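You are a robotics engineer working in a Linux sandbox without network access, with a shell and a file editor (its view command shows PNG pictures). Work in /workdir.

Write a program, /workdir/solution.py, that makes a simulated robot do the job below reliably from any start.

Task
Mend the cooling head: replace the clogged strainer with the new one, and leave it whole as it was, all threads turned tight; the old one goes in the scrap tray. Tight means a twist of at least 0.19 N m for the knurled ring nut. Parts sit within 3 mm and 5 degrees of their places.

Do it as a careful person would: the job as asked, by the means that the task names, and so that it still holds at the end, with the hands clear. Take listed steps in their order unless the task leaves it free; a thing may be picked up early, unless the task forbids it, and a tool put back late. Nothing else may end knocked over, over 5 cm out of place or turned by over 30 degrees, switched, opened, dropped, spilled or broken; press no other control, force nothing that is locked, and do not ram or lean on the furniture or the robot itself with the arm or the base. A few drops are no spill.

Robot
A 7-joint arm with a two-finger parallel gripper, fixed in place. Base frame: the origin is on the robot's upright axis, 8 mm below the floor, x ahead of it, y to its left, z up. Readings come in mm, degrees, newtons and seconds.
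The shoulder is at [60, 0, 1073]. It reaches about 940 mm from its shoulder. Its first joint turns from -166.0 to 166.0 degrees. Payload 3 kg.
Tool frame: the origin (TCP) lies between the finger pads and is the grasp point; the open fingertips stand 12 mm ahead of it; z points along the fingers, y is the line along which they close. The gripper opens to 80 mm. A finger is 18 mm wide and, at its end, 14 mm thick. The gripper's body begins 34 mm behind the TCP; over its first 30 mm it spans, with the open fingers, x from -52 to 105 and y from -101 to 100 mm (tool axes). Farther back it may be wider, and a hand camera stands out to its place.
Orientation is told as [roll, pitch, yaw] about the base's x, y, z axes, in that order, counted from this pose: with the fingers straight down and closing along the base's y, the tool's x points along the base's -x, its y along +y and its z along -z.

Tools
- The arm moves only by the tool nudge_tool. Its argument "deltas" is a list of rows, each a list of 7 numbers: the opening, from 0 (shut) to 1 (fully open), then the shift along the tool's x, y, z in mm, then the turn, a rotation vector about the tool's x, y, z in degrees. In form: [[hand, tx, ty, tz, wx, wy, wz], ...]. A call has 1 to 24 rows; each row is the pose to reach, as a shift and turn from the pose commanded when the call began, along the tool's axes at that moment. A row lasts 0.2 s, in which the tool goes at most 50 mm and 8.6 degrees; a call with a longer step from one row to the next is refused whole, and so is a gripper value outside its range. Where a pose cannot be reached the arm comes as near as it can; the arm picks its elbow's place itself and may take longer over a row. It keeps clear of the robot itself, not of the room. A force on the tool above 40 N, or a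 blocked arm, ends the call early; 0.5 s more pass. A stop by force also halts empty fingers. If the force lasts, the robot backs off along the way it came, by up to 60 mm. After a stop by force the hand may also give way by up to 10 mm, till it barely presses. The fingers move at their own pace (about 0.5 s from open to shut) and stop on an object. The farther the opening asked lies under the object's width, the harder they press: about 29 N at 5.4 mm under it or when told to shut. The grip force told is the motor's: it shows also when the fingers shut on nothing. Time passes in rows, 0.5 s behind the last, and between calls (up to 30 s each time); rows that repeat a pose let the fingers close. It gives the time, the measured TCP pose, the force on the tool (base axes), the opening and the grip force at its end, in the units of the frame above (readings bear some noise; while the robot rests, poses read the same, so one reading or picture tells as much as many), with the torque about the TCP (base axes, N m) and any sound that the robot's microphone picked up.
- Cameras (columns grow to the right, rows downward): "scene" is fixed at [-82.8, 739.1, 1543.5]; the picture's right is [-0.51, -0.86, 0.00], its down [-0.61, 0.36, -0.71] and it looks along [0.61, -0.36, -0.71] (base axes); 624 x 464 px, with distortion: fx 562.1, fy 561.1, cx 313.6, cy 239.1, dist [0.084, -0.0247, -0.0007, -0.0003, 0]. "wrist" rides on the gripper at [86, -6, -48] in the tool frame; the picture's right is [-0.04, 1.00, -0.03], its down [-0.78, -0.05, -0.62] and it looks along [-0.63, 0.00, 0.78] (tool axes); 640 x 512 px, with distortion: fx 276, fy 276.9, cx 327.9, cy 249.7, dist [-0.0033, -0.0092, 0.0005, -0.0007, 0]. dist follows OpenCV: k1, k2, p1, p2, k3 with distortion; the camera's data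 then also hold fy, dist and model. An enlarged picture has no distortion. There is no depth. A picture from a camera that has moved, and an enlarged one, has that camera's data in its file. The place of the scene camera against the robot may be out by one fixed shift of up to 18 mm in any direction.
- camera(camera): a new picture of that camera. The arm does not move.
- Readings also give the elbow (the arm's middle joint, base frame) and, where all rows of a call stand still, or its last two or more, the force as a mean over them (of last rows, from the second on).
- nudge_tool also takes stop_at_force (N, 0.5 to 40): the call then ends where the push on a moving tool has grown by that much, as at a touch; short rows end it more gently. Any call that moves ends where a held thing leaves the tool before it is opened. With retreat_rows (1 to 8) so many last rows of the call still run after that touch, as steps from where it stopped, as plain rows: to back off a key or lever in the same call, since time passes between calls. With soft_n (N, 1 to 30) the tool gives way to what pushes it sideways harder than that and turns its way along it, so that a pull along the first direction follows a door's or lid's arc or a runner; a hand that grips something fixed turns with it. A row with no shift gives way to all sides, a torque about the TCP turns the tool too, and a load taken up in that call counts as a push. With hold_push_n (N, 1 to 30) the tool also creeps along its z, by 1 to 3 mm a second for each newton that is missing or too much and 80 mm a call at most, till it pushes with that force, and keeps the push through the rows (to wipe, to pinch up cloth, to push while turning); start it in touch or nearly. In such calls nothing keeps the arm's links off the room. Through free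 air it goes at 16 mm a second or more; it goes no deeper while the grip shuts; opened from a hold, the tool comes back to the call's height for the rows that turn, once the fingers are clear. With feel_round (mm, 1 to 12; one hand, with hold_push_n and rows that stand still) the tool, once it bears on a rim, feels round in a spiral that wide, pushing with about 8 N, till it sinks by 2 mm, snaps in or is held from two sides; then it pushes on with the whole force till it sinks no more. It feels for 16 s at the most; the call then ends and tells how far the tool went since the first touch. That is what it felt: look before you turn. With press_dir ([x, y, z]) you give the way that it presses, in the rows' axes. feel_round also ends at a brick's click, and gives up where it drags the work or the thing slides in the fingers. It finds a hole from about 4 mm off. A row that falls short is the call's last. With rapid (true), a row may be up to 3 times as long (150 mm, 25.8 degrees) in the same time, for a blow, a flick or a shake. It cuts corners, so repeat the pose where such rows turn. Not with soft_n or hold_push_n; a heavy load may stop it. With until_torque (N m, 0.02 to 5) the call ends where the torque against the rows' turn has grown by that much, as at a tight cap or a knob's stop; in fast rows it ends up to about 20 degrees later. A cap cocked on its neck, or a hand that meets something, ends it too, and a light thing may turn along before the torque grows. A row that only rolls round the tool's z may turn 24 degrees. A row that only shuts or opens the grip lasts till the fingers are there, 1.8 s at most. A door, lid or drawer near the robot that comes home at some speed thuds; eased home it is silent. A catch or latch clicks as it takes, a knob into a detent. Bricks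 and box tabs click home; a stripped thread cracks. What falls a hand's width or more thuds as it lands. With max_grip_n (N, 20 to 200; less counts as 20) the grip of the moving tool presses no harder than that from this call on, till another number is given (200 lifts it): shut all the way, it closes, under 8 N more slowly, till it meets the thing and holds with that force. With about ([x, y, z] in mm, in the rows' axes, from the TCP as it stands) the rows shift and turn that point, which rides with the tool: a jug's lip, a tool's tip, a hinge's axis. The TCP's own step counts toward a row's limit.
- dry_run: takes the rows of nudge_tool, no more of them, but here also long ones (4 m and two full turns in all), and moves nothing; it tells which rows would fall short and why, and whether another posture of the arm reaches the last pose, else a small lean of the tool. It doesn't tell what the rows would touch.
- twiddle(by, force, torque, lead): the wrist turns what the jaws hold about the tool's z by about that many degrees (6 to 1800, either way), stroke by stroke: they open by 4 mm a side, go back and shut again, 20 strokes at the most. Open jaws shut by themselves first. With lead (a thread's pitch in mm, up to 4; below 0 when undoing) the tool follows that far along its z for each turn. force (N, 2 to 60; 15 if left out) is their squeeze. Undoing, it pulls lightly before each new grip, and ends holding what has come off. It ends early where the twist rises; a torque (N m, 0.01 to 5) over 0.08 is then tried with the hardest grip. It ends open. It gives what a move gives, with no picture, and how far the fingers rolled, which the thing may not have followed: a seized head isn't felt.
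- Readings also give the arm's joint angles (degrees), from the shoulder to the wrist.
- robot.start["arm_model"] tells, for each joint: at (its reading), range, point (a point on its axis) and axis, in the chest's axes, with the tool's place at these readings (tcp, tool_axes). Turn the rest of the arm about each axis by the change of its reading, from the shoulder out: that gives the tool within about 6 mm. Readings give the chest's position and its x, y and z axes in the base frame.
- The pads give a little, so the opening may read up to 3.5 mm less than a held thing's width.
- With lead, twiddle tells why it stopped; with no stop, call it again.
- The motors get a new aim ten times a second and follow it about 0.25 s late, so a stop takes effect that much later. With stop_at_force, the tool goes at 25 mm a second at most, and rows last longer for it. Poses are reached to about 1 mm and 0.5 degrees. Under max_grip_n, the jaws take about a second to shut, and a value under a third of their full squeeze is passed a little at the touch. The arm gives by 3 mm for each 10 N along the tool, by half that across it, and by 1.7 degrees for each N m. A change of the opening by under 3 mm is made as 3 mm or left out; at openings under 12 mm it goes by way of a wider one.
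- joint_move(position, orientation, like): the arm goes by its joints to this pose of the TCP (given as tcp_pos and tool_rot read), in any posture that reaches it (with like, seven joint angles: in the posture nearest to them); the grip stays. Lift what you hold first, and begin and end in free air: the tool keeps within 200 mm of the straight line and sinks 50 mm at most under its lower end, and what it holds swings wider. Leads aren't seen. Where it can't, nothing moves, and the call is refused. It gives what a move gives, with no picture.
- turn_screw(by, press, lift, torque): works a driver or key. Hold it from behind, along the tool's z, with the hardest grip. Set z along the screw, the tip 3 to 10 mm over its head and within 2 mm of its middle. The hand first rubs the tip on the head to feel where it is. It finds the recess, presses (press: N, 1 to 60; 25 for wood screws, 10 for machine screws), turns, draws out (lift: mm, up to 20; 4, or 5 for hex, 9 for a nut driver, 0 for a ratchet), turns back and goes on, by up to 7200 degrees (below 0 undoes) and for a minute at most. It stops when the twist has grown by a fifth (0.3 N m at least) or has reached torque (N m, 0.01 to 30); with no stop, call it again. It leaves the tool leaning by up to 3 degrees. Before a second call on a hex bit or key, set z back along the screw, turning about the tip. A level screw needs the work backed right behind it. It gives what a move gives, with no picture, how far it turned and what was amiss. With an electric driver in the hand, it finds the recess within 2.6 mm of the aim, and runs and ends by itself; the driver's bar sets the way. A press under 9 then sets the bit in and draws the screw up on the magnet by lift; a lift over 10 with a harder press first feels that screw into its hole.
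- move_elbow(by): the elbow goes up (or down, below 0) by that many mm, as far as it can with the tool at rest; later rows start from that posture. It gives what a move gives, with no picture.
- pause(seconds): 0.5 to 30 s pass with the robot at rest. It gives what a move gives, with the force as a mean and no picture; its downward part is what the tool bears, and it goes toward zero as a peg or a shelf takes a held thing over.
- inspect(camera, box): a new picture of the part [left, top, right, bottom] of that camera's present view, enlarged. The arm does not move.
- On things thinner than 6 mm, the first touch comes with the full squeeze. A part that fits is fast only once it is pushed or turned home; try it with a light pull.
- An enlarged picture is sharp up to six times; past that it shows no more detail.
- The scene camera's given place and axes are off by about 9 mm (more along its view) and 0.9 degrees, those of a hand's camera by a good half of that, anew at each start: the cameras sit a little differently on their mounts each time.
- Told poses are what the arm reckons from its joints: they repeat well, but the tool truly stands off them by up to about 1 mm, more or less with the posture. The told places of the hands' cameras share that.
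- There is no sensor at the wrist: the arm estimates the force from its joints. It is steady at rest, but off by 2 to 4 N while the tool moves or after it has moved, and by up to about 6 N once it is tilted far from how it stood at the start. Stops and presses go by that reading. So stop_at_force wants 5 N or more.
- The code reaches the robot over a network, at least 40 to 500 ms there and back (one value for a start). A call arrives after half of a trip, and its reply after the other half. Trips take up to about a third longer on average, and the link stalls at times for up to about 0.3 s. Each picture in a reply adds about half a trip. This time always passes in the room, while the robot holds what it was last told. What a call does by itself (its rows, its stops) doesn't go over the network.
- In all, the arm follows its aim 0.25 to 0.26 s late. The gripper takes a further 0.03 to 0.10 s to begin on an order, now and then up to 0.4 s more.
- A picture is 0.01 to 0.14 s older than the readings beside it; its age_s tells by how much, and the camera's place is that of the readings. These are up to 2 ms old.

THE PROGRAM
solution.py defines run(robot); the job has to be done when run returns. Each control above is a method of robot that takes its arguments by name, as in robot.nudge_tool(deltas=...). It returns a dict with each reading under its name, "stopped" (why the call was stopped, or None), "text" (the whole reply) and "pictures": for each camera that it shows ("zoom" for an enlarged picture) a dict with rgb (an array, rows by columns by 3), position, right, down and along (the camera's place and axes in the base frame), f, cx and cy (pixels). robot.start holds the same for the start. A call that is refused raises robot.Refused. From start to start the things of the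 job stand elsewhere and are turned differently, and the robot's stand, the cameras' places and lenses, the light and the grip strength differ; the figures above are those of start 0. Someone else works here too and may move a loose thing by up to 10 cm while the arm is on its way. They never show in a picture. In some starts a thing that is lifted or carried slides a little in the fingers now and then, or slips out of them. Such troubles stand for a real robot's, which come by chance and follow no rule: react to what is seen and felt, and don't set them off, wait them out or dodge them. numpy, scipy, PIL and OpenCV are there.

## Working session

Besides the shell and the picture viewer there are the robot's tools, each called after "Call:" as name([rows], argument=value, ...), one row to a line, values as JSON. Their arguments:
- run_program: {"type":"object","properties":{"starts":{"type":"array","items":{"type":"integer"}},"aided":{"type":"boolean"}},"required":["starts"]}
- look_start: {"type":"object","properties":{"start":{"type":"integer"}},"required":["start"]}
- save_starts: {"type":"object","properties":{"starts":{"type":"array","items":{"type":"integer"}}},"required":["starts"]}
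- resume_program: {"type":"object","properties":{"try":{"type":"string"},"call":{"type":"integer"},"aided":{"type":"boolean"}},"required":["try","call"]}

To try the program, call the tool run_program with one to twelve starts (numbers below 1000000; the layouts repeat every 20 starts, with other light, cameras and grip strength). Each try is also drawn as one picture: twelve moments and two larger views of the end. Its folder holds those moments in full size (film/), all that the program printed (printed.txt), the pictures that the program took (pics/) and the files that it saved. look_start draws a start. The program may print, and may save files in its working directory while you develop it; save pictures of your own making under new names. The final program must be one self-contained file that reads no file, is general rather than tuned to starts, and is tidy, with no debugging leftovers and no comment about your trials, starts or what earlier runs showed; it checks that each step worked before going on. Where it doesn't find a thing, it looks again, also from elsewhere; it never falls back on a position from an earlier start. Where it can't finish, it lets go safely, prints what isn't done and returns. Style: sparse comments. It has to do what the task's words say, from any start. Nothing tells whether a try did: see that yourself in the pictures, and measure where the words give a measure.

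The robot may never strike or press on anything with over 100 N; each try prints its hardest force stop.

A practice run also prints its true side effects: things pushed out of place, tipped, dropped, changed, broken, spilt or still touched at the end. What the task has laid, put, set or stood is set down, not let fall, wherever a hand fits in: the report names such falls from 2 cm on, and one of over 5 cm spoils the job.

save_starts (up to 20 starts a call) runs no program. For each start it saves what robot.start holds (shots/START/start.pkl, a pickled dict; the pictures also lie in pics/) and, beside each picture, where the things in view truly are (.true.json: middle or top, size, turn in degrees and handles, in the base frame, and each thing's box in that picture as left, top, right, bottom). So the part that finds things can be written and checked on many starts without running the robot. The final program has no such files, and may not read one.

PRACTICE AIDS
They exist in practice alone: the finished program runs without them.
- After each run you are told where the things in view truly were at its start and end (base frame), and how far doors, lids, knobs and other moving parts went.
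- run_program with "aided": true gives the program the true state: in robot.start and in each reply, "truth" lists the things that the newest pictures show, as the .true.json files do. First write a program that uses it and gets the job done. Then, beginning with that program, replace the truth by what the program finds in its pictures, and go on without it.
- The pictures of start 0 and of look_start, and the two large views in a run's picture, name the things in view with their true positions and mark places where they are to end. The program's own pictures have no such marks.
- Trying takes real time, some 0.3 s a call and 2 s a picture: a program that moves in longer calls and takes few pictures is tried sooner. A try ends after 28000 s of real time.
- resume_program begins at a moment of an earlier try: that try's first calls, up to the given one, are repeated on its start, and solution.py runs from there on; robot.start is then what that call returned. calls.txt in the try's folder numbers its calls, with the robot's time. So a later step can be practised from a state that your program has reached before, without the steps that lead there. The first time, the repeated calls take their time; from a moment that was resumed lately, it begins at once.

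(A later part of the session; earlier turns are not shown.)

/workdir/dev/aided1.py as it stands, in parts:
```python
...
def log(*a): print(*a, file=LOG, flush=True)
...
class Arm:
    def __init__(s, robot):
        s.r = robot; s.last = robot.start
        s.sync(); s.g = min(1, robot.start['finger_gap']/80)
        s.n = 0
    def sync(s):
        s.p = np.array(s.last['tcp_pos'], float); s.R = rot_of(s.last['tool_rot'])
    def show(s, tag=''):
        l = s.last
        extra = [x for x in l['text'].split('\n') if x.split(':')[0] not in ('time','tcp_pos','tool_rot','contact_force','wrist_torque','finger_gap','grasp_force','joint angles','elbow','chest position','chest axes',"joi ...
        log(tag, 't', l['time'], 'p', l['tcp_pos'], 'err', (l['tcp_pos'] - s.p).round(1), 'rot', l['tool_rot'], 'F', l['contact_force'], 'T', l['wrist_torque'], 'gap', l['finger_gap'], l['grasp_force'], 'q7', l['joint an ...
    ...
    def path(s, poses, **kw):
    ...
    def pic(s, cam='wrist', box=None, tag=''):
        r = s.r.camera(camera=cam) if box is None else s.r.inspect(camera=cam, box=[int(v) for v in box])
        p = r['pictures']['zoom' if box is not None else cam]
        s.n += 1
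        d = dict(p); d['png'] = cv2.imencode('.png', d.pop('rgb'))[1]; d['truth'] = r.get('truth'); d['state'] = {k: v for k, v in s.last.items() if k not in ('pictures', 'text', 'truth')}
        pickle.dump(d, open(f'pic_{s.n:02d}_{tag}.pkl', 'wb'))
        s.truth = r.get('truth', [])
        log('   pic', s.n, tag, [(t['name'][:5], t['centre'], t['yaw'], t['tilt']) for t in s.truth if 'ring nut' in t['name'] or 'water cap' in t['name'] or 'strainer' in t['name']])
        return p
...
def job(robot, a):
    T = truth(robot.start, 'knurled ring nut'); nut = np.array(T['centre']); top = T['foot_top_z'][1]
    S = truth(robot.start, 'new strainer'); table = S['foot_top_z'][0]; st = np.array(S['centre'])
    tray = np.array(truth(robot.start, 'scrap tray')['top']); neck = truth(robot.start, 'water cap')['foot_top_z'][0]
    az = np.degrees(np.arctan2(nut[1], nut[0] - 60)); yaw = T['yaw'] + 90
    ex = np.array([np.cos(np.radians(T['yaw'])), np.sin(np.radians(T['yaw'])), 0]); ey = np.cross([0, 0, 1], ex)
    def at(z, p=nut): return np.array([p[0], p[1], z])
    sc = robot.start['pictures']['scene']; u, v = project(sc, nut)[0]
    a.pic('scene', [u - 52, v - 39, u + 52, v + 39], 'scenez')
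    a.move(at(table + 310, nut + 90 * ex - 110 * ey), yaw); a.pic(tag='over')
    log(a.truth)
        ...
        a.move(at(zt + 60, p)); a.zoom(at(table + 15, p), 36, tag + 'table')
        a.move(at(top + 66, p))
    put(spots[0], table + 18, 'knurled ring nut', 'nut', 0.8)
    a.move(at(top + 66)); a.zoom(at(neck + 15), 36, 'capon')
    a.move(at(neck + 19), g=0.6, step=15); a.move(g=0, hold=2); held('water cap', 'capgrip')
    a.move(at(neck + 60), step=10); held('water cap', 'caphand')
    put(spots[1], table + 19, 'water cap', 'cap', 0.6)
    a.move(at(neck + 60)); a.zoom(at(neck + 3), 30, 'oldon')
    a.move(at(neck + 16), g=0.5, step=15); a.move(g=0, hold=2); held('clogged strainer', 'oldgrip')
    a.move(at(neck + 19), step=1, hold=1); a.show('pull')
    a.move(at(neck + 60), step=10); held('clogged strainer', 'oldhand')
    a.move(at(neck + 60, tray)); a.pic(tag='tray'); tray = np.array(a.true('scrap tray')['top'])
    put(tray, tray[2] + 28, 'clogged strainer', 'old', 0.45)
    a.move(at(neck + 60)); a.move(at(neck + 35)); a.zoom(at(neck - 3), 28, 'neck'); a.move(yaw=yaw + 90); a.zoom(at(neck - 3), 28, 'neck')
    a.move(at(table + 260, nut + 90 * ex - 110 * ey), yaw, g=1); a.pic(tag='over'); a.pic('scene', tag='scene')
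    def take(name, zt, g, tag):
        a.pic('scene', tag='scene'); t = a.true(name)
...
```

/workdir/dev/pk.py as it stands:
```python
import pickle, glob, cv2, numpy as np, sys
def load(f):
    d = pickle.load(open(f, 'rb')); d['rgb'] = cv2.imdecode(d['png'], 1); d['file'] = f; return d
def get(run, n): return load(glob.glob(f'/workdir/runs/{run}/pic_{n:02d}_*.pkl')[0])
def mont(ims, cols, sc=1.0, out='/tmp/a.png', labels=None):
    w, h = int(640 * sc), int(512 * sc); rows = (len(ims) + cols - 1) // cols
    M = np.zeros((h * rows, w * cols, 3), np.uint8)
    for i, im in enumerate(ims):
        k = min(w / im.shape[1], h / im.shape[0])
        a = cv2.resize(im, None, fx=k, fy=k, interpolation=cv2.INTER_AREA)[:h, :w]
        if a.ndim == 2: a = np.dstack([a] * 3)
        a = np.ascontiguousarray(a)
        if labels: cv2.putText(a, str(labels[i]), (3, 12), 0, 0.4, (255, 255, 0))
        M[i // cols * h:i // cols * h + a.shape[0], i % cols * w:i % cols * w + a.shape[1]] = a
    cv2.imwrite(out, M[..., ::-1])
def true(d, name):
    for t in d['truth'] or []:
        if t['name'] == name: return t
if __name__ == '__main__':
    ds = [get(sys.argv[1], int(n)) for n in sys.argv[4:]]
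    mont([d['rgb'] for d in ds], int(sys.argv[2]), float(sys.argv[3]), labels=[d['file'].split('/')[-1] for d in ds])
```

View /tmp/a.png

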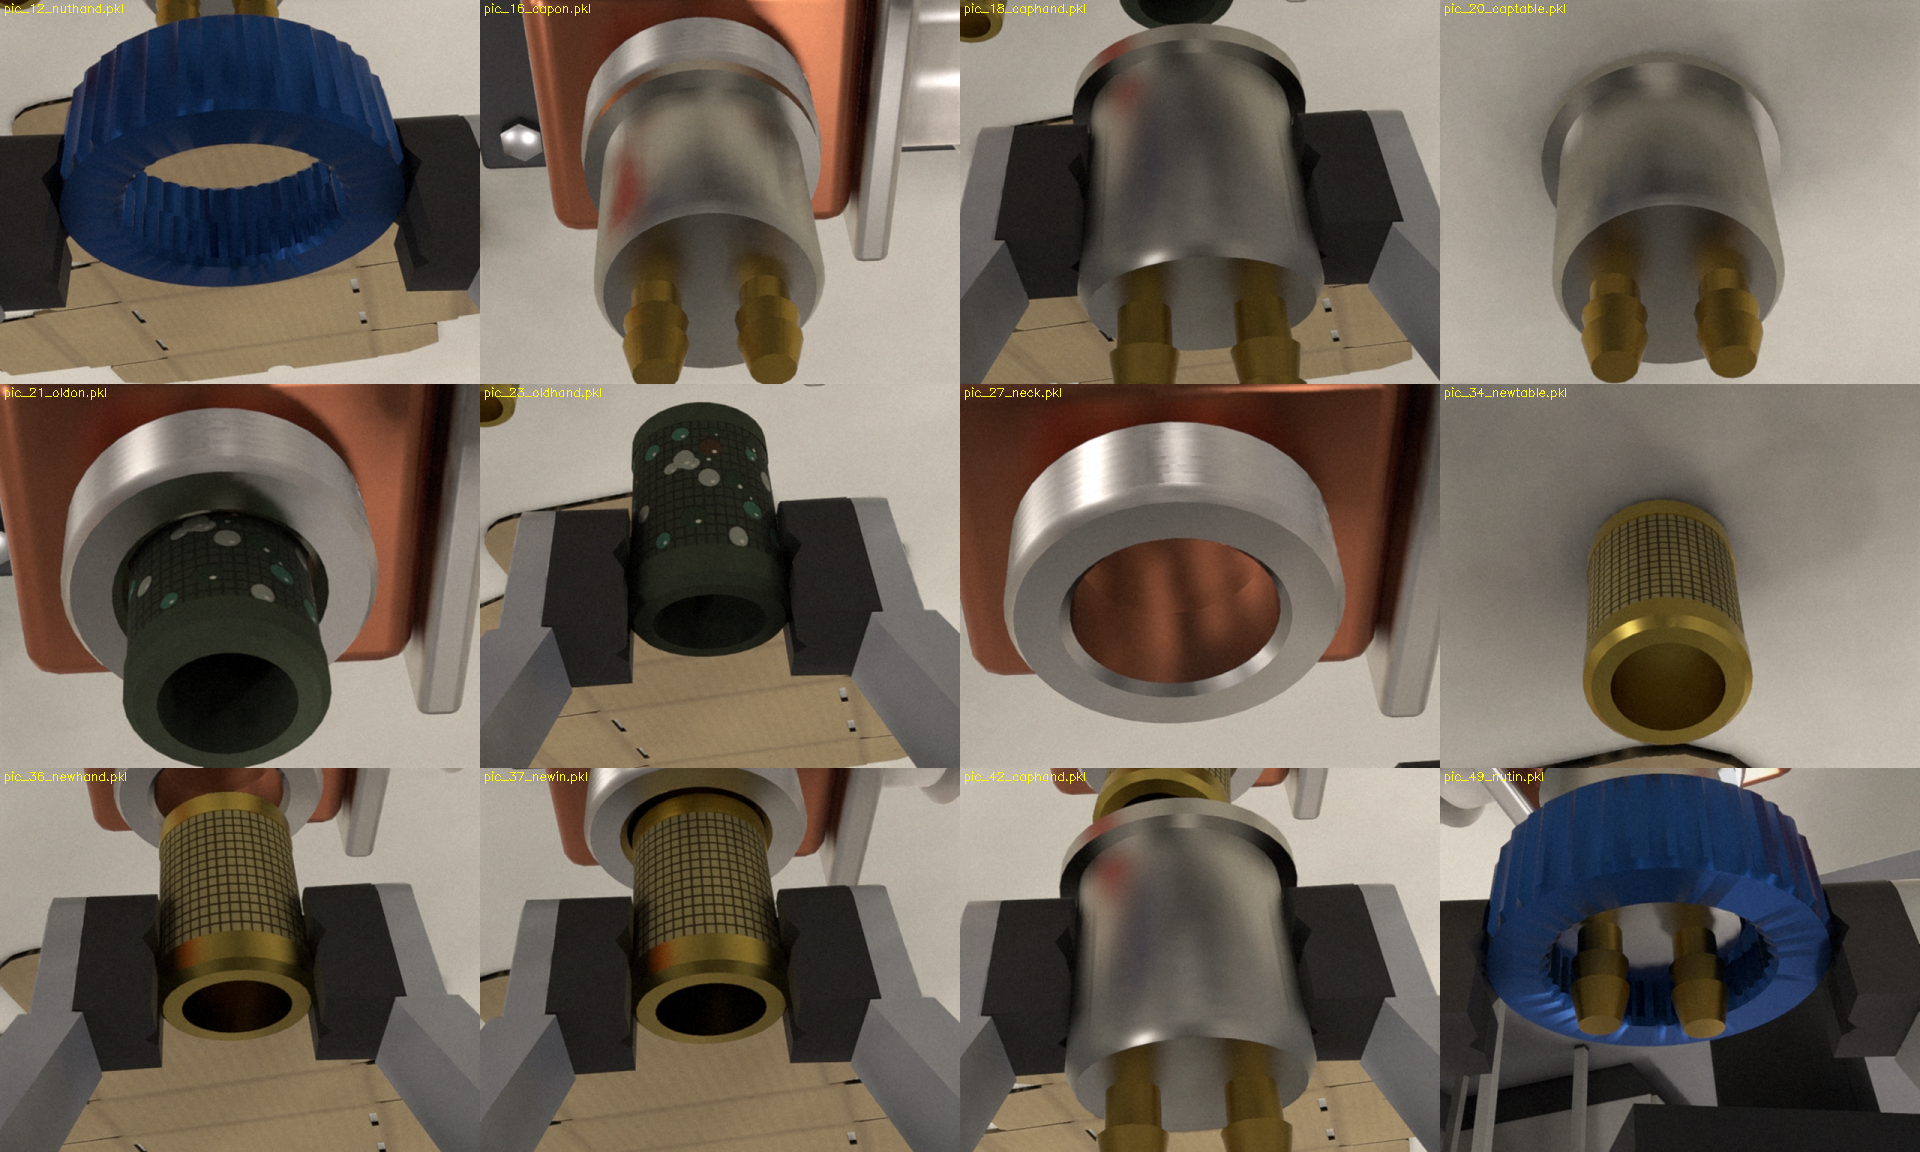

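```bash
cd /workdir && cat > dev/p0_head.py <<'EOF'
"""Replace the cooling head's strainer: nut off, cap off, swap, cap on, nut tight."""
import cv2
import numpy as np
from scipy.optimize import least_squares
from scipy.spatial.transform import Rotation

EX, EY, EZ = np.eye(3)
TOOL_DOWN = np.diag([-1.0, 1.0, -1.0])


class Failed(Exception):
    """The job cannot go on."""


class Lost(Exception):
    """The part is not in the fingers as it should be."""


def turn(axis, degrees=1.0):
    return Rotation.from_rotvec(np.asarray(axis, float) * degrees, degrees=True).as_matrix()


def turn_vector(R):
    return Rotation.from_matrix(R).as_rotvec(degrees=True)


def tool_axes(rpy):
    return Rotation.from_euler("xyz", rpy, degrees=True).as_matrix() @ TOOL_DOWN


def pointing_down(yaw):
    return turn(EZ, yaw) @ TOOL_DOWN


def unit(v):
    return v / np.maximum(np.linalg.norm(v, axis=-1, keepdims=True), 1e-9)


def norm(v):
    return np.linalg.norm(v, axis=-1)


def wrap(angle, period=360.0):
    return (angle + period / 2) % period - period / 2


def bearing(v):
    return np.degrees(np.arctan2(v[1], v[0]))


def angle_between(a, b):
    return np.degrees(np.arccos(np.clip(unit(a) @ unit(b), -1, 1)))


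def swing(a, b):
    """The smallest turn that takes direction a to direction b."""
    return turn(unit(np.cross(a, b)), angle_between(a, b))


def at_height(p, z):
    return np.array([p[0], p[1], z], float)


def grid(*axes):
    return np.stack(np.meshgrid(*axes, indexing="ij"), -1).reshape(-1, len(axes)).astype(float)


def span(half, step):
    n = int(np.ceil(half / step))
    return np.arange(-n, n + 1) * step


EOF
cat > dev/p1_vision.py <<'EOF'
class Lathe:
    """A solid of revolution: an anticlockwise (radius, height) outline and its sharp rims."""

    CELL = 0.1

    def __init__(self, outline, rims, x=0.0):
        self.outline, self.rims, self.origin = np.array(outline, float), rims, x * EX
        self.low = self.outline[:, 1].min() - 1
        cells = np.round((self.outline - [0, self.low]) / self.CELL).astype(np.int32)
        mask = np.zeros(cells.max(0)[::-1] + 10, np.uint8)
        cv2.fillPoly(mask, [cells], 1)
        self.mask = cv2.erode(mask, np.ones((3, 3), np.uint8)).astype(bool)

    def contains(self, points):
        q = points - self.origin
        col = np.hypot(q[..., 0], q[..., 1]) / self.CELL + 0.5
        row = (q[..., 2] - self.low) / self.CELL + 0.5
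        rows, cols = self.mask.shape
        return self.mask[np.clip(row, 0, rows - 1).astype(int), np.minimum(col, cols - 1).astype(int)]

    def edges(self, eye, step):
        """Points and tangents of the rims and of the silhouette seen from eye."""
        eye = eye - self.origin
        points, tangents = [], []
        for r, z in self.outline[self.rims]:
            a = np.linspace(0, 2 * np.pi, max(12, int(2 * np.pi * r / step)), endpoint=False)
            points.append(np.stack([r * np.cos(a), r * np.sin(a), 0 * a + z], 1))
            tangents.append(np.stack([-np.sin(a), np.cos(a), 0 * a], 1))
        for (r0, z0), (r1, z1) in zip(self.outline, self.outline[1:]):
            if z1 - z0 < 2.5:
                continue
            cosine = (r0 + (r1 - r0) * (eye[2] - z0) / (z1 - z0)) / max(norm(eye[:2]), 1e-6)
            if abs(cosine) > 0.98:
                continue
            n = max(2, int((z1 - z0) / step))
            for a in np.arctan2(eye[1], eye[0]) + np.arccos(cosine) * np.array([1, -1]):
                out = np.array([np.cos(a), np.sin(a), 0])
                along = (r1 - r0) * out + (z1 - z0) * EZ
                points.append(r0 * out + z0 * EZ + np.outer((np.arange(n) + 0.5) / n, along))
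                tangents.append(np.tile(unit(along), (n, 1)))
        return np.vstack(points) + self.origin, np.vstack(tangents)


# SHAPES


class Body:
    """A shape with the place of its foot, its axes and its size factor."""

    def __init__(self, shape, p, R=np.eye(3), size=1.0):
        self.shape, self.p, self.R, self.size = shape, np.array(p, float), R, size
        self.height = size * max(s.outline[:, 1].max() for s in shape)
        self.radius = size * max(s.outline[:, 0].max() for s in shape)
        self.axis = R[:, 2]
        self.centre = self.p + self.axis * self.height / 2
        self.tilt = angle_between(self.axis, EZ)
        self.yaw = bearing(R[:, 0])

    def moved(self, shift=0.0, R=np.eye(3)):
        """The body turned about its centre and shifted."""
        return Body(self.shape, self.centre + shift + R @ (self.p - self.centre), R @ self.R, self.size)

    def contains(self, points):
        local = (points - self.p) @ self.R / self.size
        return np.any([s.contains(local) for s in self.shape], axis=0)

    def edges(self, view, others=(), step=1.5):
        """Edge points and tangents that nothing hides from the view."""
        eye = (view.eye - self.p) @ self.R / self.size
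        points, tangents = map(np.vstack, zip(*[s.edges(eye, step) for s in self.shape]))
        points, tangents = self.p + self.size * points @ self.R.T, tangents @ self.R.T
        reach = np.cumsum(np.linspace(0.4, 1.8, 50))
        rays = points[:, None] + unit(view.eye - points)[:, None] * reach[:, None]
        hidden = np.any([b.contains(rays).any(1) for b in (self, *others)], axis=0)
        keep = ~hidden & view.shows(points)
        return points[keep], tangents[keep]


class View:
    """An undistorted picture. mount is the camera's true shift and turn in its own axes."""

    def __init__(self, picture, mount=np.zeros(6), hand=None):
        self.focal = np.array([picture["f"], picture.get("fy", picture["f"])], float)
        self.middle = np.array([picture["cx"], picture["cy"]], float)
        self.rgb = np.ascontiguousarray(picture["rgb"], np.uint8)
        self.extent = np.array(self.rgb.shape[1::-1])
        if np.any(picture.get("dist", 0)):
            K = np.array([[self.focal[0], 0, self.middle[0]], [0, self.focal[1], self.middle[1]], [0, 0, 1]])
            maps = cv2.initUndistortRectifyMap(K, np.array(picture["dist"], float), None, K,
                                               tuple(map(int, self.extent)), cv2.CV_32FC1)
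            self.rgb = cv2.remap(self.rgb, *maps, cv2.INTER_LINEAR, borderMode=cv2.BORDER_REPLICATE)
        self.told_eye = np.array(picture["position"], float)
        self.told_axes = np.array([picture[k] for k in ("right", "down", "along")], float).T
        self.hand = hand
        self.slopes = {}
        self.remount(mount)

    def remount(self, mount):
        self.eye = self.told_eye + self.told_axes @ mount[:3]
        self.axes = self.told_axes @ turn(mount[3:])

    def project(self, points):
        q = (points - self.eye) @ self.axes
        return self.middle + self.focal * q[..., :2] / np.maximum(q[..., 2:], 1.0)

    def ray(self, pixels):
        q = (np.asarray(pixels, float) - self.middle) / self.focal
        return unit(np.concatenate([q, np.ones_like(q[..., :1])], -1) @ self.axes.T)

    def on_level(self, pixels, z):
        d = self.ray(pixels)
        return self.eye + d * (z - self.eye[2]) / np.minimum(d[..., 2:], -1e-3)

    def pixels_per_mm(self, point):
        return self.focal[0] / max((point - self.eye) @ self.axes[:, 2], 1.0)

    def shows(self, points):
        """Whether the points are in the picture and not behind the hand."""
        pixels = self.project(points)
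        seen = np.all((pixels > 3) & (pixels < self.extent - 4), axis=-1)
        if self.hand is not None:
            p, R, gap = self.hand
            eye = (self.eye - p) @ R
            way = (points - self.eye) @ R + 1e-9
            for low, high in hand_boxes(gap)[:-1]:
                a, b = (low - eye) / way, (high - eye) / way
                enter, leave = np.minimum(a, b).max(-1), np.maximum(a, b).min(-1)
                seen &= ~((enter < leave) & (enter > 0) & (enter < 1))
        return seen

    def slope(self, blur):
        """Colour gradients along columns and rows, as the contrast of a step edge."""
        blur = round(max(blur, 1.0) * 2) / 2
        if blur not in self.slopes:
            tone = cv2.GaussianBlur(np.log(self.rgb.astype(np.float32) + 25), (0, 0), blur)
            gain = np.hypot(blur, 1.2) * 2.5 / 8
            self.slopes[blur] = [cv2.Sobel(tone, cv2.CV_32F, dx, 1 - dx, scale=gain) for dx in (1, 0)]
        return self.slopes[blur]

    def normals(self, points, tangents):
        pixels = self.project(points)
        along = unit(self.project(points + 0.05 * tangents) - pixels)
        return pixels, along[..., ::-1] * [1, -1]

    def contrast(self, pixels, normals, blur):
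        """Colour steps across and along the expected edges at these pixels."""
        gx, gy = (sample(g, pixels) for g in self.slope(blur))
        nx, ny = normals[..., :1].astype(np.float32), normals[..., 1:].astype(np.float32)
        return gx * nx + gy * ny, gy * nx - gx * ny


def hand_boxes(gap):
    """Boxes in the tool frame round the fingertips, fingers, palm and camera."""
    h = gap / 2
    boxes = [[(-9, h, -9), (9, h + 15, 12)], [(-9, -h - 15, -9), (9, -h, 12)],
             [(-11, h + 6, -36), (11, h + 28, -6)], [(-11, -h - 28, -36), (11, -h - 6, -6)],
             [(-52, -101, -110), (24, 101, -34)], [(24, -35, -110), (112, 35, -32)]]
    return np.array(boxes, float)


def sample(image, pixels):
    return cv2.remap(image, pixels.astype(np.float32), None, cv2.INTER_LINEAR)


def search(view, bodies, shifts, blur_mm, others=(), keep=1):
    """Slide each body over the shifts; the placings whose edges match best, with their scores."""
    found = []
    for body in bodies:
        points, tangents = body.edges(view, others, step=3.0)
        if len(points) < 15:
            continue
        normals = view.normals(points, tangents)[1]
        blur = blur_mm * view.pixels_per_mm(body.centre)
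        across, along = view.contrast(view.project(points + shifts[:, None]), normals, blur)
        edge = np.maximum(norm(across) - 1.5 * norm(along), 0)
        score = (edge / (edge + 0.12)).sum(1) / (len(points) + 10)
        for _ in range(keep):
            best = score.argmax()
            found.append((score[best], body.moved(shifts[best])))
            score[norm(shifts - shifts[best]) < 4 * blur_mm] = 0
    return sorted(found, key=lambda f: -f[0])[:keep]


def match_edges(view, body, window_mm, others=()):
    """For each model edge point, the picture's best edge along its normal."""
    points, tangents = body.edges(view, others)
    if len(points) == 0:
        return points, np.zeros((0, 2)), np.zeros((0, 2)), np.zeros(0)
    scale = view.pixels_per_mm(body.centre)
    window = max(window_mm * scale, 2.5)
    offsets = np.linspace(-window, window, 25)
    across = along = 0
    for slide in (-0.5, 0.5, 0):
        pixels, normals = view.normals(points + slide * tangents, tangents)
        line = pixels[:, None] + offsets[:, None] * normals[:, None]
        a, b = view.contrast(line, normals[:, None], window / 8)
        across, along = across + a / 3, along + b / 3
    edge = norm(across)
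    before, here, after = edge[:, :-2], edge[:, 1:-1], edge[:, 2:]
    clear = np.maximum(edge - norm(along), 0)[:, 1:-1] * ((here >= before) & (here > after))
    merit = clear / (clear + 0.12)
    best = (merit * np.exp(-(offsets[1:-1] / window) ** 2)).argmax(1)
    pick = np.arange(len(points)), best
    bend = np.minimum(before[pick] - 2 * here[pick] + after[pick], -1e-9)
    fine = np.clip(0.5 * (before[pick] - after[pick]) / bend, -0.5, 0.5)
    offset = offsets[best + 1] + fine * (offsets[1] - offsets[0])
    local = (points - body.p) @ body.R / body.size
    return local, pixels + offset[:, None] * normals, normals, merit[pick]


def edge_errors(view, body, match):
    local, pixels, normals, _ = match
    off = view.project(body.p + body.size * local @ body.R.T) - pixels
    return (off * normals).sum(1) / view.pixels_per_mm(body.centre)


def support(views, body, others=()):
    """The share of the body's visible edges that the pictures confirm."""
    hits = []
    for view in views:
        match = match_edges(view, body, 0.7, others)
        slack = max(0.3, 1.0 / view.pixels_per_mm(body.centre))
        hits.append((abs(edge_errors(view, body, match)) < slack) & (match[3] > 0.25))
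    hits = np.concatenate(hits)
    return hits.sum() / (len(hits) + 10)


def fit(views, build, spread, others=(), windows=(1.6, 1.0, 0.7, 0.5)):
    """Adjust the parameters of build() until the body's edges lie on the pictures' edges."""
    spread = np.array(spread, float)
    x = np.zeros(len(spread))
    for window in windows:
        body = build(x)
        matches = [match_edges(view, body, window, others) for view in views]

        def errors(trial):
            body = build(trial)
            parts = [edge_errors(v, body, m) * m[3] for v, m in zip(views, matches)]
            return np.concatenate(parts + [0.1 * trial / spread])

        x = least_squares(errors, x, x_scale=spread, loss="cauchy", f_scale=window / 7, max_nfev=20).x
    return build(x), x


EOF
cat > dev/shapes0.py <<'EOF'
def shapes(q):
    g = lambda k: q[k]
    STRAINER = [Lathe([(g('s_i'), 0), (g('s_t'), 0), (11, g('s_c')), (11, g('s_h') - g('s_c')), (g('s_t'), g('s_h')), (g('s_i'), g('s_h'))], [0, 1, 2, 3, 4, 5])]
    NUT = [Lathe([(g('n_b'), 0), (g('n_r'), 0), (g('n_r'), g('n_h')), (g('n_i'), g('n_h')), (g('n_i'), g('n_l')), (g('n_b'), g('n_l'))], [0, 1, 2, 3])]
    nip = [(0, g('c_h')), (g('p_r'), g('c_h')), (g('p_r'), g('p_1')), (g('p_b'), g('p_2')), (g('p_t'), g('p_3')), (0, g('p_3'))]
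    CAP = [Lathe([(12, 0), (g('c_f'), 0), (g('c_f'), g('c_fh')), (g('c_r'), g('c_fh')), (g('c_r'), g('c_c')), (g('c_t'), g('c_h')), (0, g('c_h')), (0, 20), (12, 20)], [0, 1, 2, 3, 5]),
           Lathe(nip, [3, 4], g('p_x')), Lathe(nip, [3, 4], -g('p_x'))]
    NECK = [Lathe([(g('k_i'), -g('k_h')), (g('k_r'), -g('k_h')), (g('k_r'), -g('k_c')), (g('k_t'), 0), (g('k_m'), 0), (g('k_i'), -g('k_d'))], [1, 3, 4, 5])]
    return dict(S=STRAINER, N=NUT, C=CAP, K=NECK)
Q = dict(s_i=7.5, s_t=10, s_c=1.5, s_h=30, n_b=18.5, n_r=23.8, n_h=15, n_i=16, n_l=8, c_h=28, p_r=3, p_1=33, p_b=3.8, p_2=36, p_t=2.6, p_3=43, p_x=7, c_f=18, c_fh=2.5, c_r=15, c_c=26.5, c_t=14,
         k_i=11.6, k_h=10, k_r=19, k_c=1, k_t=18, k_m=12.7, k_d=1.3)
EOF
cat > dev/devlib.py <<'EOF'
import sys; sys.path.insert(0, '/workdir/dev')
from pk import *
exec(open('/workdir/dev/p0_head.py').read()); exec(open('/workdir/dev/p1_vision.py').read()); exec(open('/workdir/dev/shapes0.py').read())
def view(d, mount=np.zeros(6)):
    s = d['state']
    return View(d, mount, (np.array(s['tcp_pos']), tool_axes(s['tool_rot']), s['finger_gap']))
def draw(v, bodies, others=()):
    im = v.rgb.copy()
    for b in bodies:
        pts, _ = b.edges(v, [o for o in bodies if o is not b] + list(others), step=1.0)
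        for u in v.project(pts): cv2.circle(im, tuple(int(round(c * 16)) for c in u), 16, (0, 255, 0), -1, cv2.LINE_AA, 4)
    return im
EOF
cat > dev/t1.py <<'EOF'
from devlib import *
sh = shapes(Q); ims = []
run = '009_start0'
for n, k, name in [(12,'N','knurled ring nut'),(15,'N','knurled ring nut'),(16,'C','water cap'),(18,'C','water cap'),(20,'C','water cap'),(21,'S','clogged strainer'),(27,'K',None),(28,'K',None),(34,'S','new strainer'),(36,'S','new strainer'),(8,'C','water cap'),(8,'N','knurled ring nut')]:
    d = get(run, n); v = view(d)
    if name: t = true(d, name); b = Body(sh[k], at_height(t['centre'], t['foot_top_z'][0]), turn(EZ, t['yaw']))
    else: b = Body(sh[k], [651, 318, 799])
    sc, b1 = search(v, [b], grid(span(8, 1), span(8, 1), span(8, 2)) @ v.axes.T, 0.6)[0]
    b2, x = fit([v], lambda x: b1.moved(x), [3, 3, 3])
    print(n, k, round(sc, 2), ((b2.p - b.p) @ v.axes).round(1), support([v], b2).round(2))
    ims.append(draw(v, [b2]))
mont(ims, 4, 0.75)
EOF
cd dev && time python3 t1.py
```

```text
12 N 0.54 [-5.1  5.  -3.2] 0.61
15 N 0.62 [-4.7  3.1 -3.5] 0.61
16 C 0.49 [-4.9  3.7 -6. ] 0.71
18 C 0.41 [-4.2  4.6 -1.1] 0.57
20 C 0.49 [-5.2  3.5 -4.4] 0.71
21 S 0.54 [-4.8  3.3 -2.9] 0.78
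27 K 0.67 [-4.9  3.8 -3.8] 0.86
28 K 0.66 [-4.7  4.1 -3.5] 0.8
34 S 0.64 [-5.1  3.6 -1.9] 0.82
36 S 0.58 [-3.9  8.1  4. ] 0.64
8 C 0.4 [-5.1  3.  -6. ] 0.53
8 N 0.37 [-4.8  2.6 -4.7] 0.42
real	0m2.446s
user	0m2.000s
sys	0m0.298s
```

View /tmp/a.png

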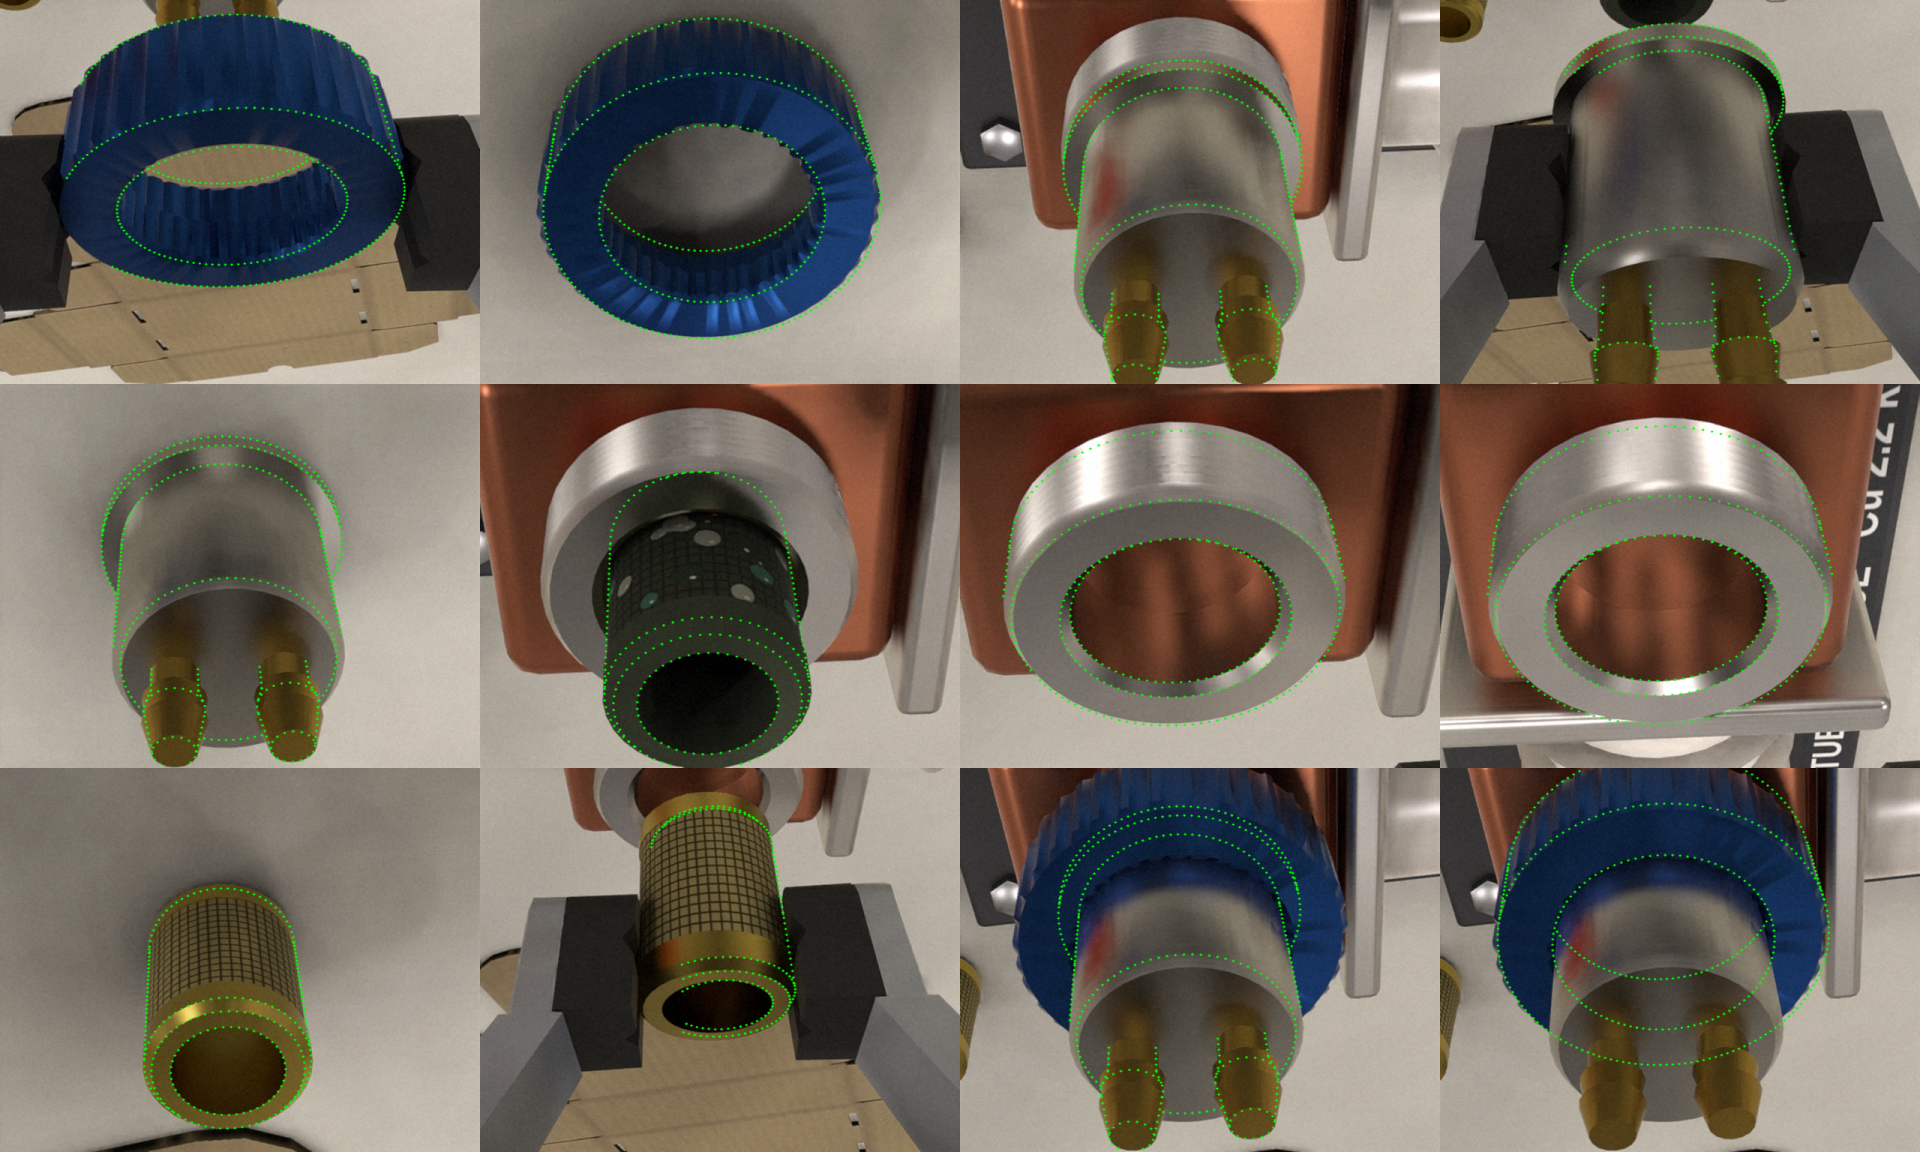

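```bash
cd /workdir && cat > dev/t2.py <<'EOF'
from devlib import *
import json
run = '009_start0'
NM = dict(N='knurled ring nut', C='water cap', O='clogged strainer', S='new strainer')
# picture -> bodies (kind, group)
spec = {3:['N0','C0'],4:['N0','C0'],6:['N0','C0'],7:['N0','C0'],8:['N0','C0'],9:['N0','C0'],11:['N0','C0'],12:['N1'],14:['N2'],48:['N3'],15:['N4'],46:['N4'],16:['C1','K0'],18:['C2'],19:['C3'],42:['C4'],20:['C5'],40:['C5'],
        21:['O0','K0'],22:['O3','K0'],23:['O1'],25:['O2'],27:['K0'],28:['K0'],34:['S0'],35:['S1'],36:['S2'],37:['S3','K0']}
tilted = {'N1','N2','N3','C2','C3','C4','O1','O2','S2','S3'}
Q.update(c_h=30, c_c=29, k_h=11.5, p_1=34.5, p_2=36, c_fh=2.5)
keys = [k for k in Q if k not in ('n_l',)]
ds = {n: get(run, n) for n in spec}; vs = {n: view(d) for n, d in ds.items()}
G = {}
for n, gs in spec.items():
    for g in gs:
        if g in G: continue
        if g[0] == 'K': G[g] = np.array([651, 318, 799.3, 0, 0, 0.])
        else:
            t = true(ds[n], NM[g[0]]); h = dict(N=15, C=43, O=30, S=30)[g[0]]
            G[g] = np.array([*t['centre'][:2], (2 * t['centre'][2] + sum(t['foot_top_z'])) / 4 - h / 2, t['yaw'], 0, 0.])
gk = list(G); x0 = np.concatenate([[4.8, -3.8, 3.5, 0, 0, 0], [Q[k] for k in keys]] + [G[g] for g in gk])
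sp = np.concatenate([[5, 5, 5, .5, .5, .5], [1.] * len(keys)] + [[.5, .5, .5, 2 if g[0] == 'C' else .01] + [1 if g in tilted else .02] * 2 for g in gk])
Lathe_init = Lathe.__init__
def fast(self, outline, rims, x=0.): self.outline, self.rims, self.origin = np.array(outline, float), rims, x * EX
def unpack(x, quick=False):
    Lathe.__init__ = fast if quick else Lathe_init
    q = dict(Q); q.update(zip(keys, x[6:6 + len(keys)])); sh = shapes(q); sh['O'] = sh['S']
    P = x[6 + len(keys):].reshape(-1, 6)
    for v in vs.values(): v.remount(x[:6])
    return q, {g: Body(sh[g[0]], p[:3], turn([p[4], p[5], 0]) @ turn(EZ, p[3])) for g, p in zip(gk, P)}
def param(body, local):
    best = np.full(len(local), 9e9); out = np.zeros((len(local), 4))
    for li, s in enumerate(body.shape):
        q = local - s.origin; rz = np.stack([np.hypot(q[:, 0], q[:, 1]), q[:, 2]], 1); a = np.arctan2(q[:, 1], q[:, 0])
        for i in range(len(s.outline) - 1):
            A, B = s.outline[i], s.outline[i + 1]; t = np.clip((rz - A) @ (B - A) / ((B - A) @ (B - A)), 0, 1); d = norm(rz - A - t[:, None] * (B - A))
            m = d < best - 1e-9; best[m] = d[m]; out[m] = np.stack([0 * t + li, 0 * t + i, t, a], 1)[m]
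    return out
def unparam(body, pr):
    L = np.zeros((len(pr), 3))
    for li, s in enumerate(body.shape):
        m = pr[:, 0] == li; i = pr[m, 1].astype(int); t = pr[m, 2:3]; rz = s.outline[i] * (1 - t) + s.outline[i + 1] * t
        L[m] = np.stack([rz[:, 0] * np.cos(pr[m, 3]), rz[:, 0] * np.sin(pr[m, 3]), rz[:, 1]], 1) + s.origin
    return L
x = x0.copy()
for w in (2, 1.5, 1.2, 1.0, .7, .5, .5):
    q, B = unpack(x); M = []
    for n, gs in spec.items():
        for g in gs:
            m = match_edges(vs[n], B[g], w, [B[o] for o in gs if o != g]); M.append((n, g, param(B[g], m[0]), m))
    def err(x):
        q, B = unpack(x, True)
        return np.concatenate([edge_errors(vs[n], B[g], (unparam(B[g], pr), *m[1:])) * m[3] for n, g, pr, m in M] + [0.1 * (x - x0) / sp])
    r = least_squares(err, x, x_scale=sp, loss='cauchy', f_scale=w / 7, max_nfev=8); x = r.x
    print(w, np.median(abs(r.fun)).round(3), x[:6].round(2))
q, B = unpack(x); print({k: round(float(v), 2) for k, v in q.items()})
print({g: (B[g].p - G[g][:3]).round(1).tolist() for g in gk}); print(B['N0'].p, B['C0'].p, B['K0'].p, B['O0'].p, B['N4'].p, B['C5'].p, B['S0'].p)
json.dump(q, open('q.json', 'w'))
print({n: [round(support([vs[n]], B[g], [B[o] for o in gs if o != g]), 2).item() for g in gs] for n, gs in spec.items()})
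mont([draw(vs[n], [B[g] for g in spec[n]]) for n in (7, 15, 16, 18, 20, 37)], 3, 1)
EOF
cd dev && time python3 t2.py
```

```text
2 0.125 [ 4.14 -4.34  5.16 -0.33  0.44 -0.29]
1.5 0.075 [ 4.09 -4.3   5.38 -0.34  0.51 -0.3 ]
1.2 0.057 [ 4.13 -3.89  5.23 -0.27  0.52 -0.22]
1.0 0.05 [ 4.15 -3.86  5.25 -0.25  0.52 -0.18]
0.7 0.044 [ 4.15 -3.89  5.29 -0.24  0.52 -0.17]
0.5 0.038 [ 4.15 -3.91  5.32 -0.24  0.52 -0.16]
0.5 0.037 [ 4.16 -3.92  5.32 -0.24  0.51 -0.16]
{'s_i': 7.38, 's_t': 9.91, 's_c': 1.15, 's_h': 30.01, 'n_b': 19.9, 'n_r': 23.18, 'n_h': 14.84, 'n_i': 16.24, 'n_l': 8.0, 'c_h': 29.88, 'p_r': 3.2, 'p_1': 34.5, 'p_b': 3.98, 'p_2': 34.4, 'p_t': 2.75, 'p_3': 42.8, 'p_x': 6.95, 'c_f': 17.76, 'c_fh': 2.91, 'c_r': 15.03, 'c_c': 29.01, 'c_t': 13.7, 'k_i': 11.47, 'k_h': 11.38, 'k_r': 18.62, 'k_c': 1.0, 'k_t': 17.46, 'k_m': 12.59, 'k_d': 1.19}
{'N0': [-0.6, -0.1, 0.4], 'C0': [-0.6, -0.1, 0.1], 'N1': [0.3, 0.2, 0.2], 'N2': [-0.2, 0.7, 0.2], 'N3': [-0.5, 0.8, 0.2], 'N4': [-1.5, -0.4, 1.8], 'C1': [-0.5, 0.2, -0.0], 'K0': [-0.5, 0.1, 0.1], 'C2': [-0.1, 0.6, 0.4], 'C3': [-0.2, 0.6, -0.1], 'C4': [0.0, 0.5, 0.2], 'C5': [0.1, 0.1, -0.1], 'O0': [0.1, 0.7, -1.0], 'O3': [-0.0, 1.2, -0.2], 'O1': [1.2, 1.5, -0.4], 'O2': [0.4, 0.5, -0.3], 'S0': [0.9, 0.8, -1.2], 'S1': [0.6, 0.3, -0.5], 'S2': [0.8, 0.3, -0.0], 'S3': [0.3, 1.1, -0.2]}
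[650.42506806 317.9090189  794.14784535] [650.40564227 317.91758417 799.30801941] [650.51694253 318.06420825 799.35121075] [651.13375224 318.6676392  786.01886927] [561.45451052 260.59926542 729.56985589] [475.12093347 395.1390458  727.68202033] [734.90431701 389.84781604 726.76168275]
{3: [0.76, 0.82], 4: [0.8, 0.83], 6: [0.77, 0.83], 7: [0.83, 0.83], 8: [0.81, 0.84], 9: [0.83, 0.8], 11: [0.79, 0.84], 12: [0.87], 14: [0.84], 48: [0.85], 15: [0.71], 46: [0.74], 16: [0.89, 0.82], 18: [0.86], 19: [0.84], 42: [0.88], 20: [0.86], 40: [0.79], 21: [0.86, 0.89], 22: [0.89, 0.88], 23: [0.89], 25: [0.92], 27: [0.95], 28: [0.91], 34: [0.91], 35: [0.87], 36: [0.89], 37: [0.87, 0.87]}
real	0m43.652s
user	0m50.752s
sys	0m1.203s
```

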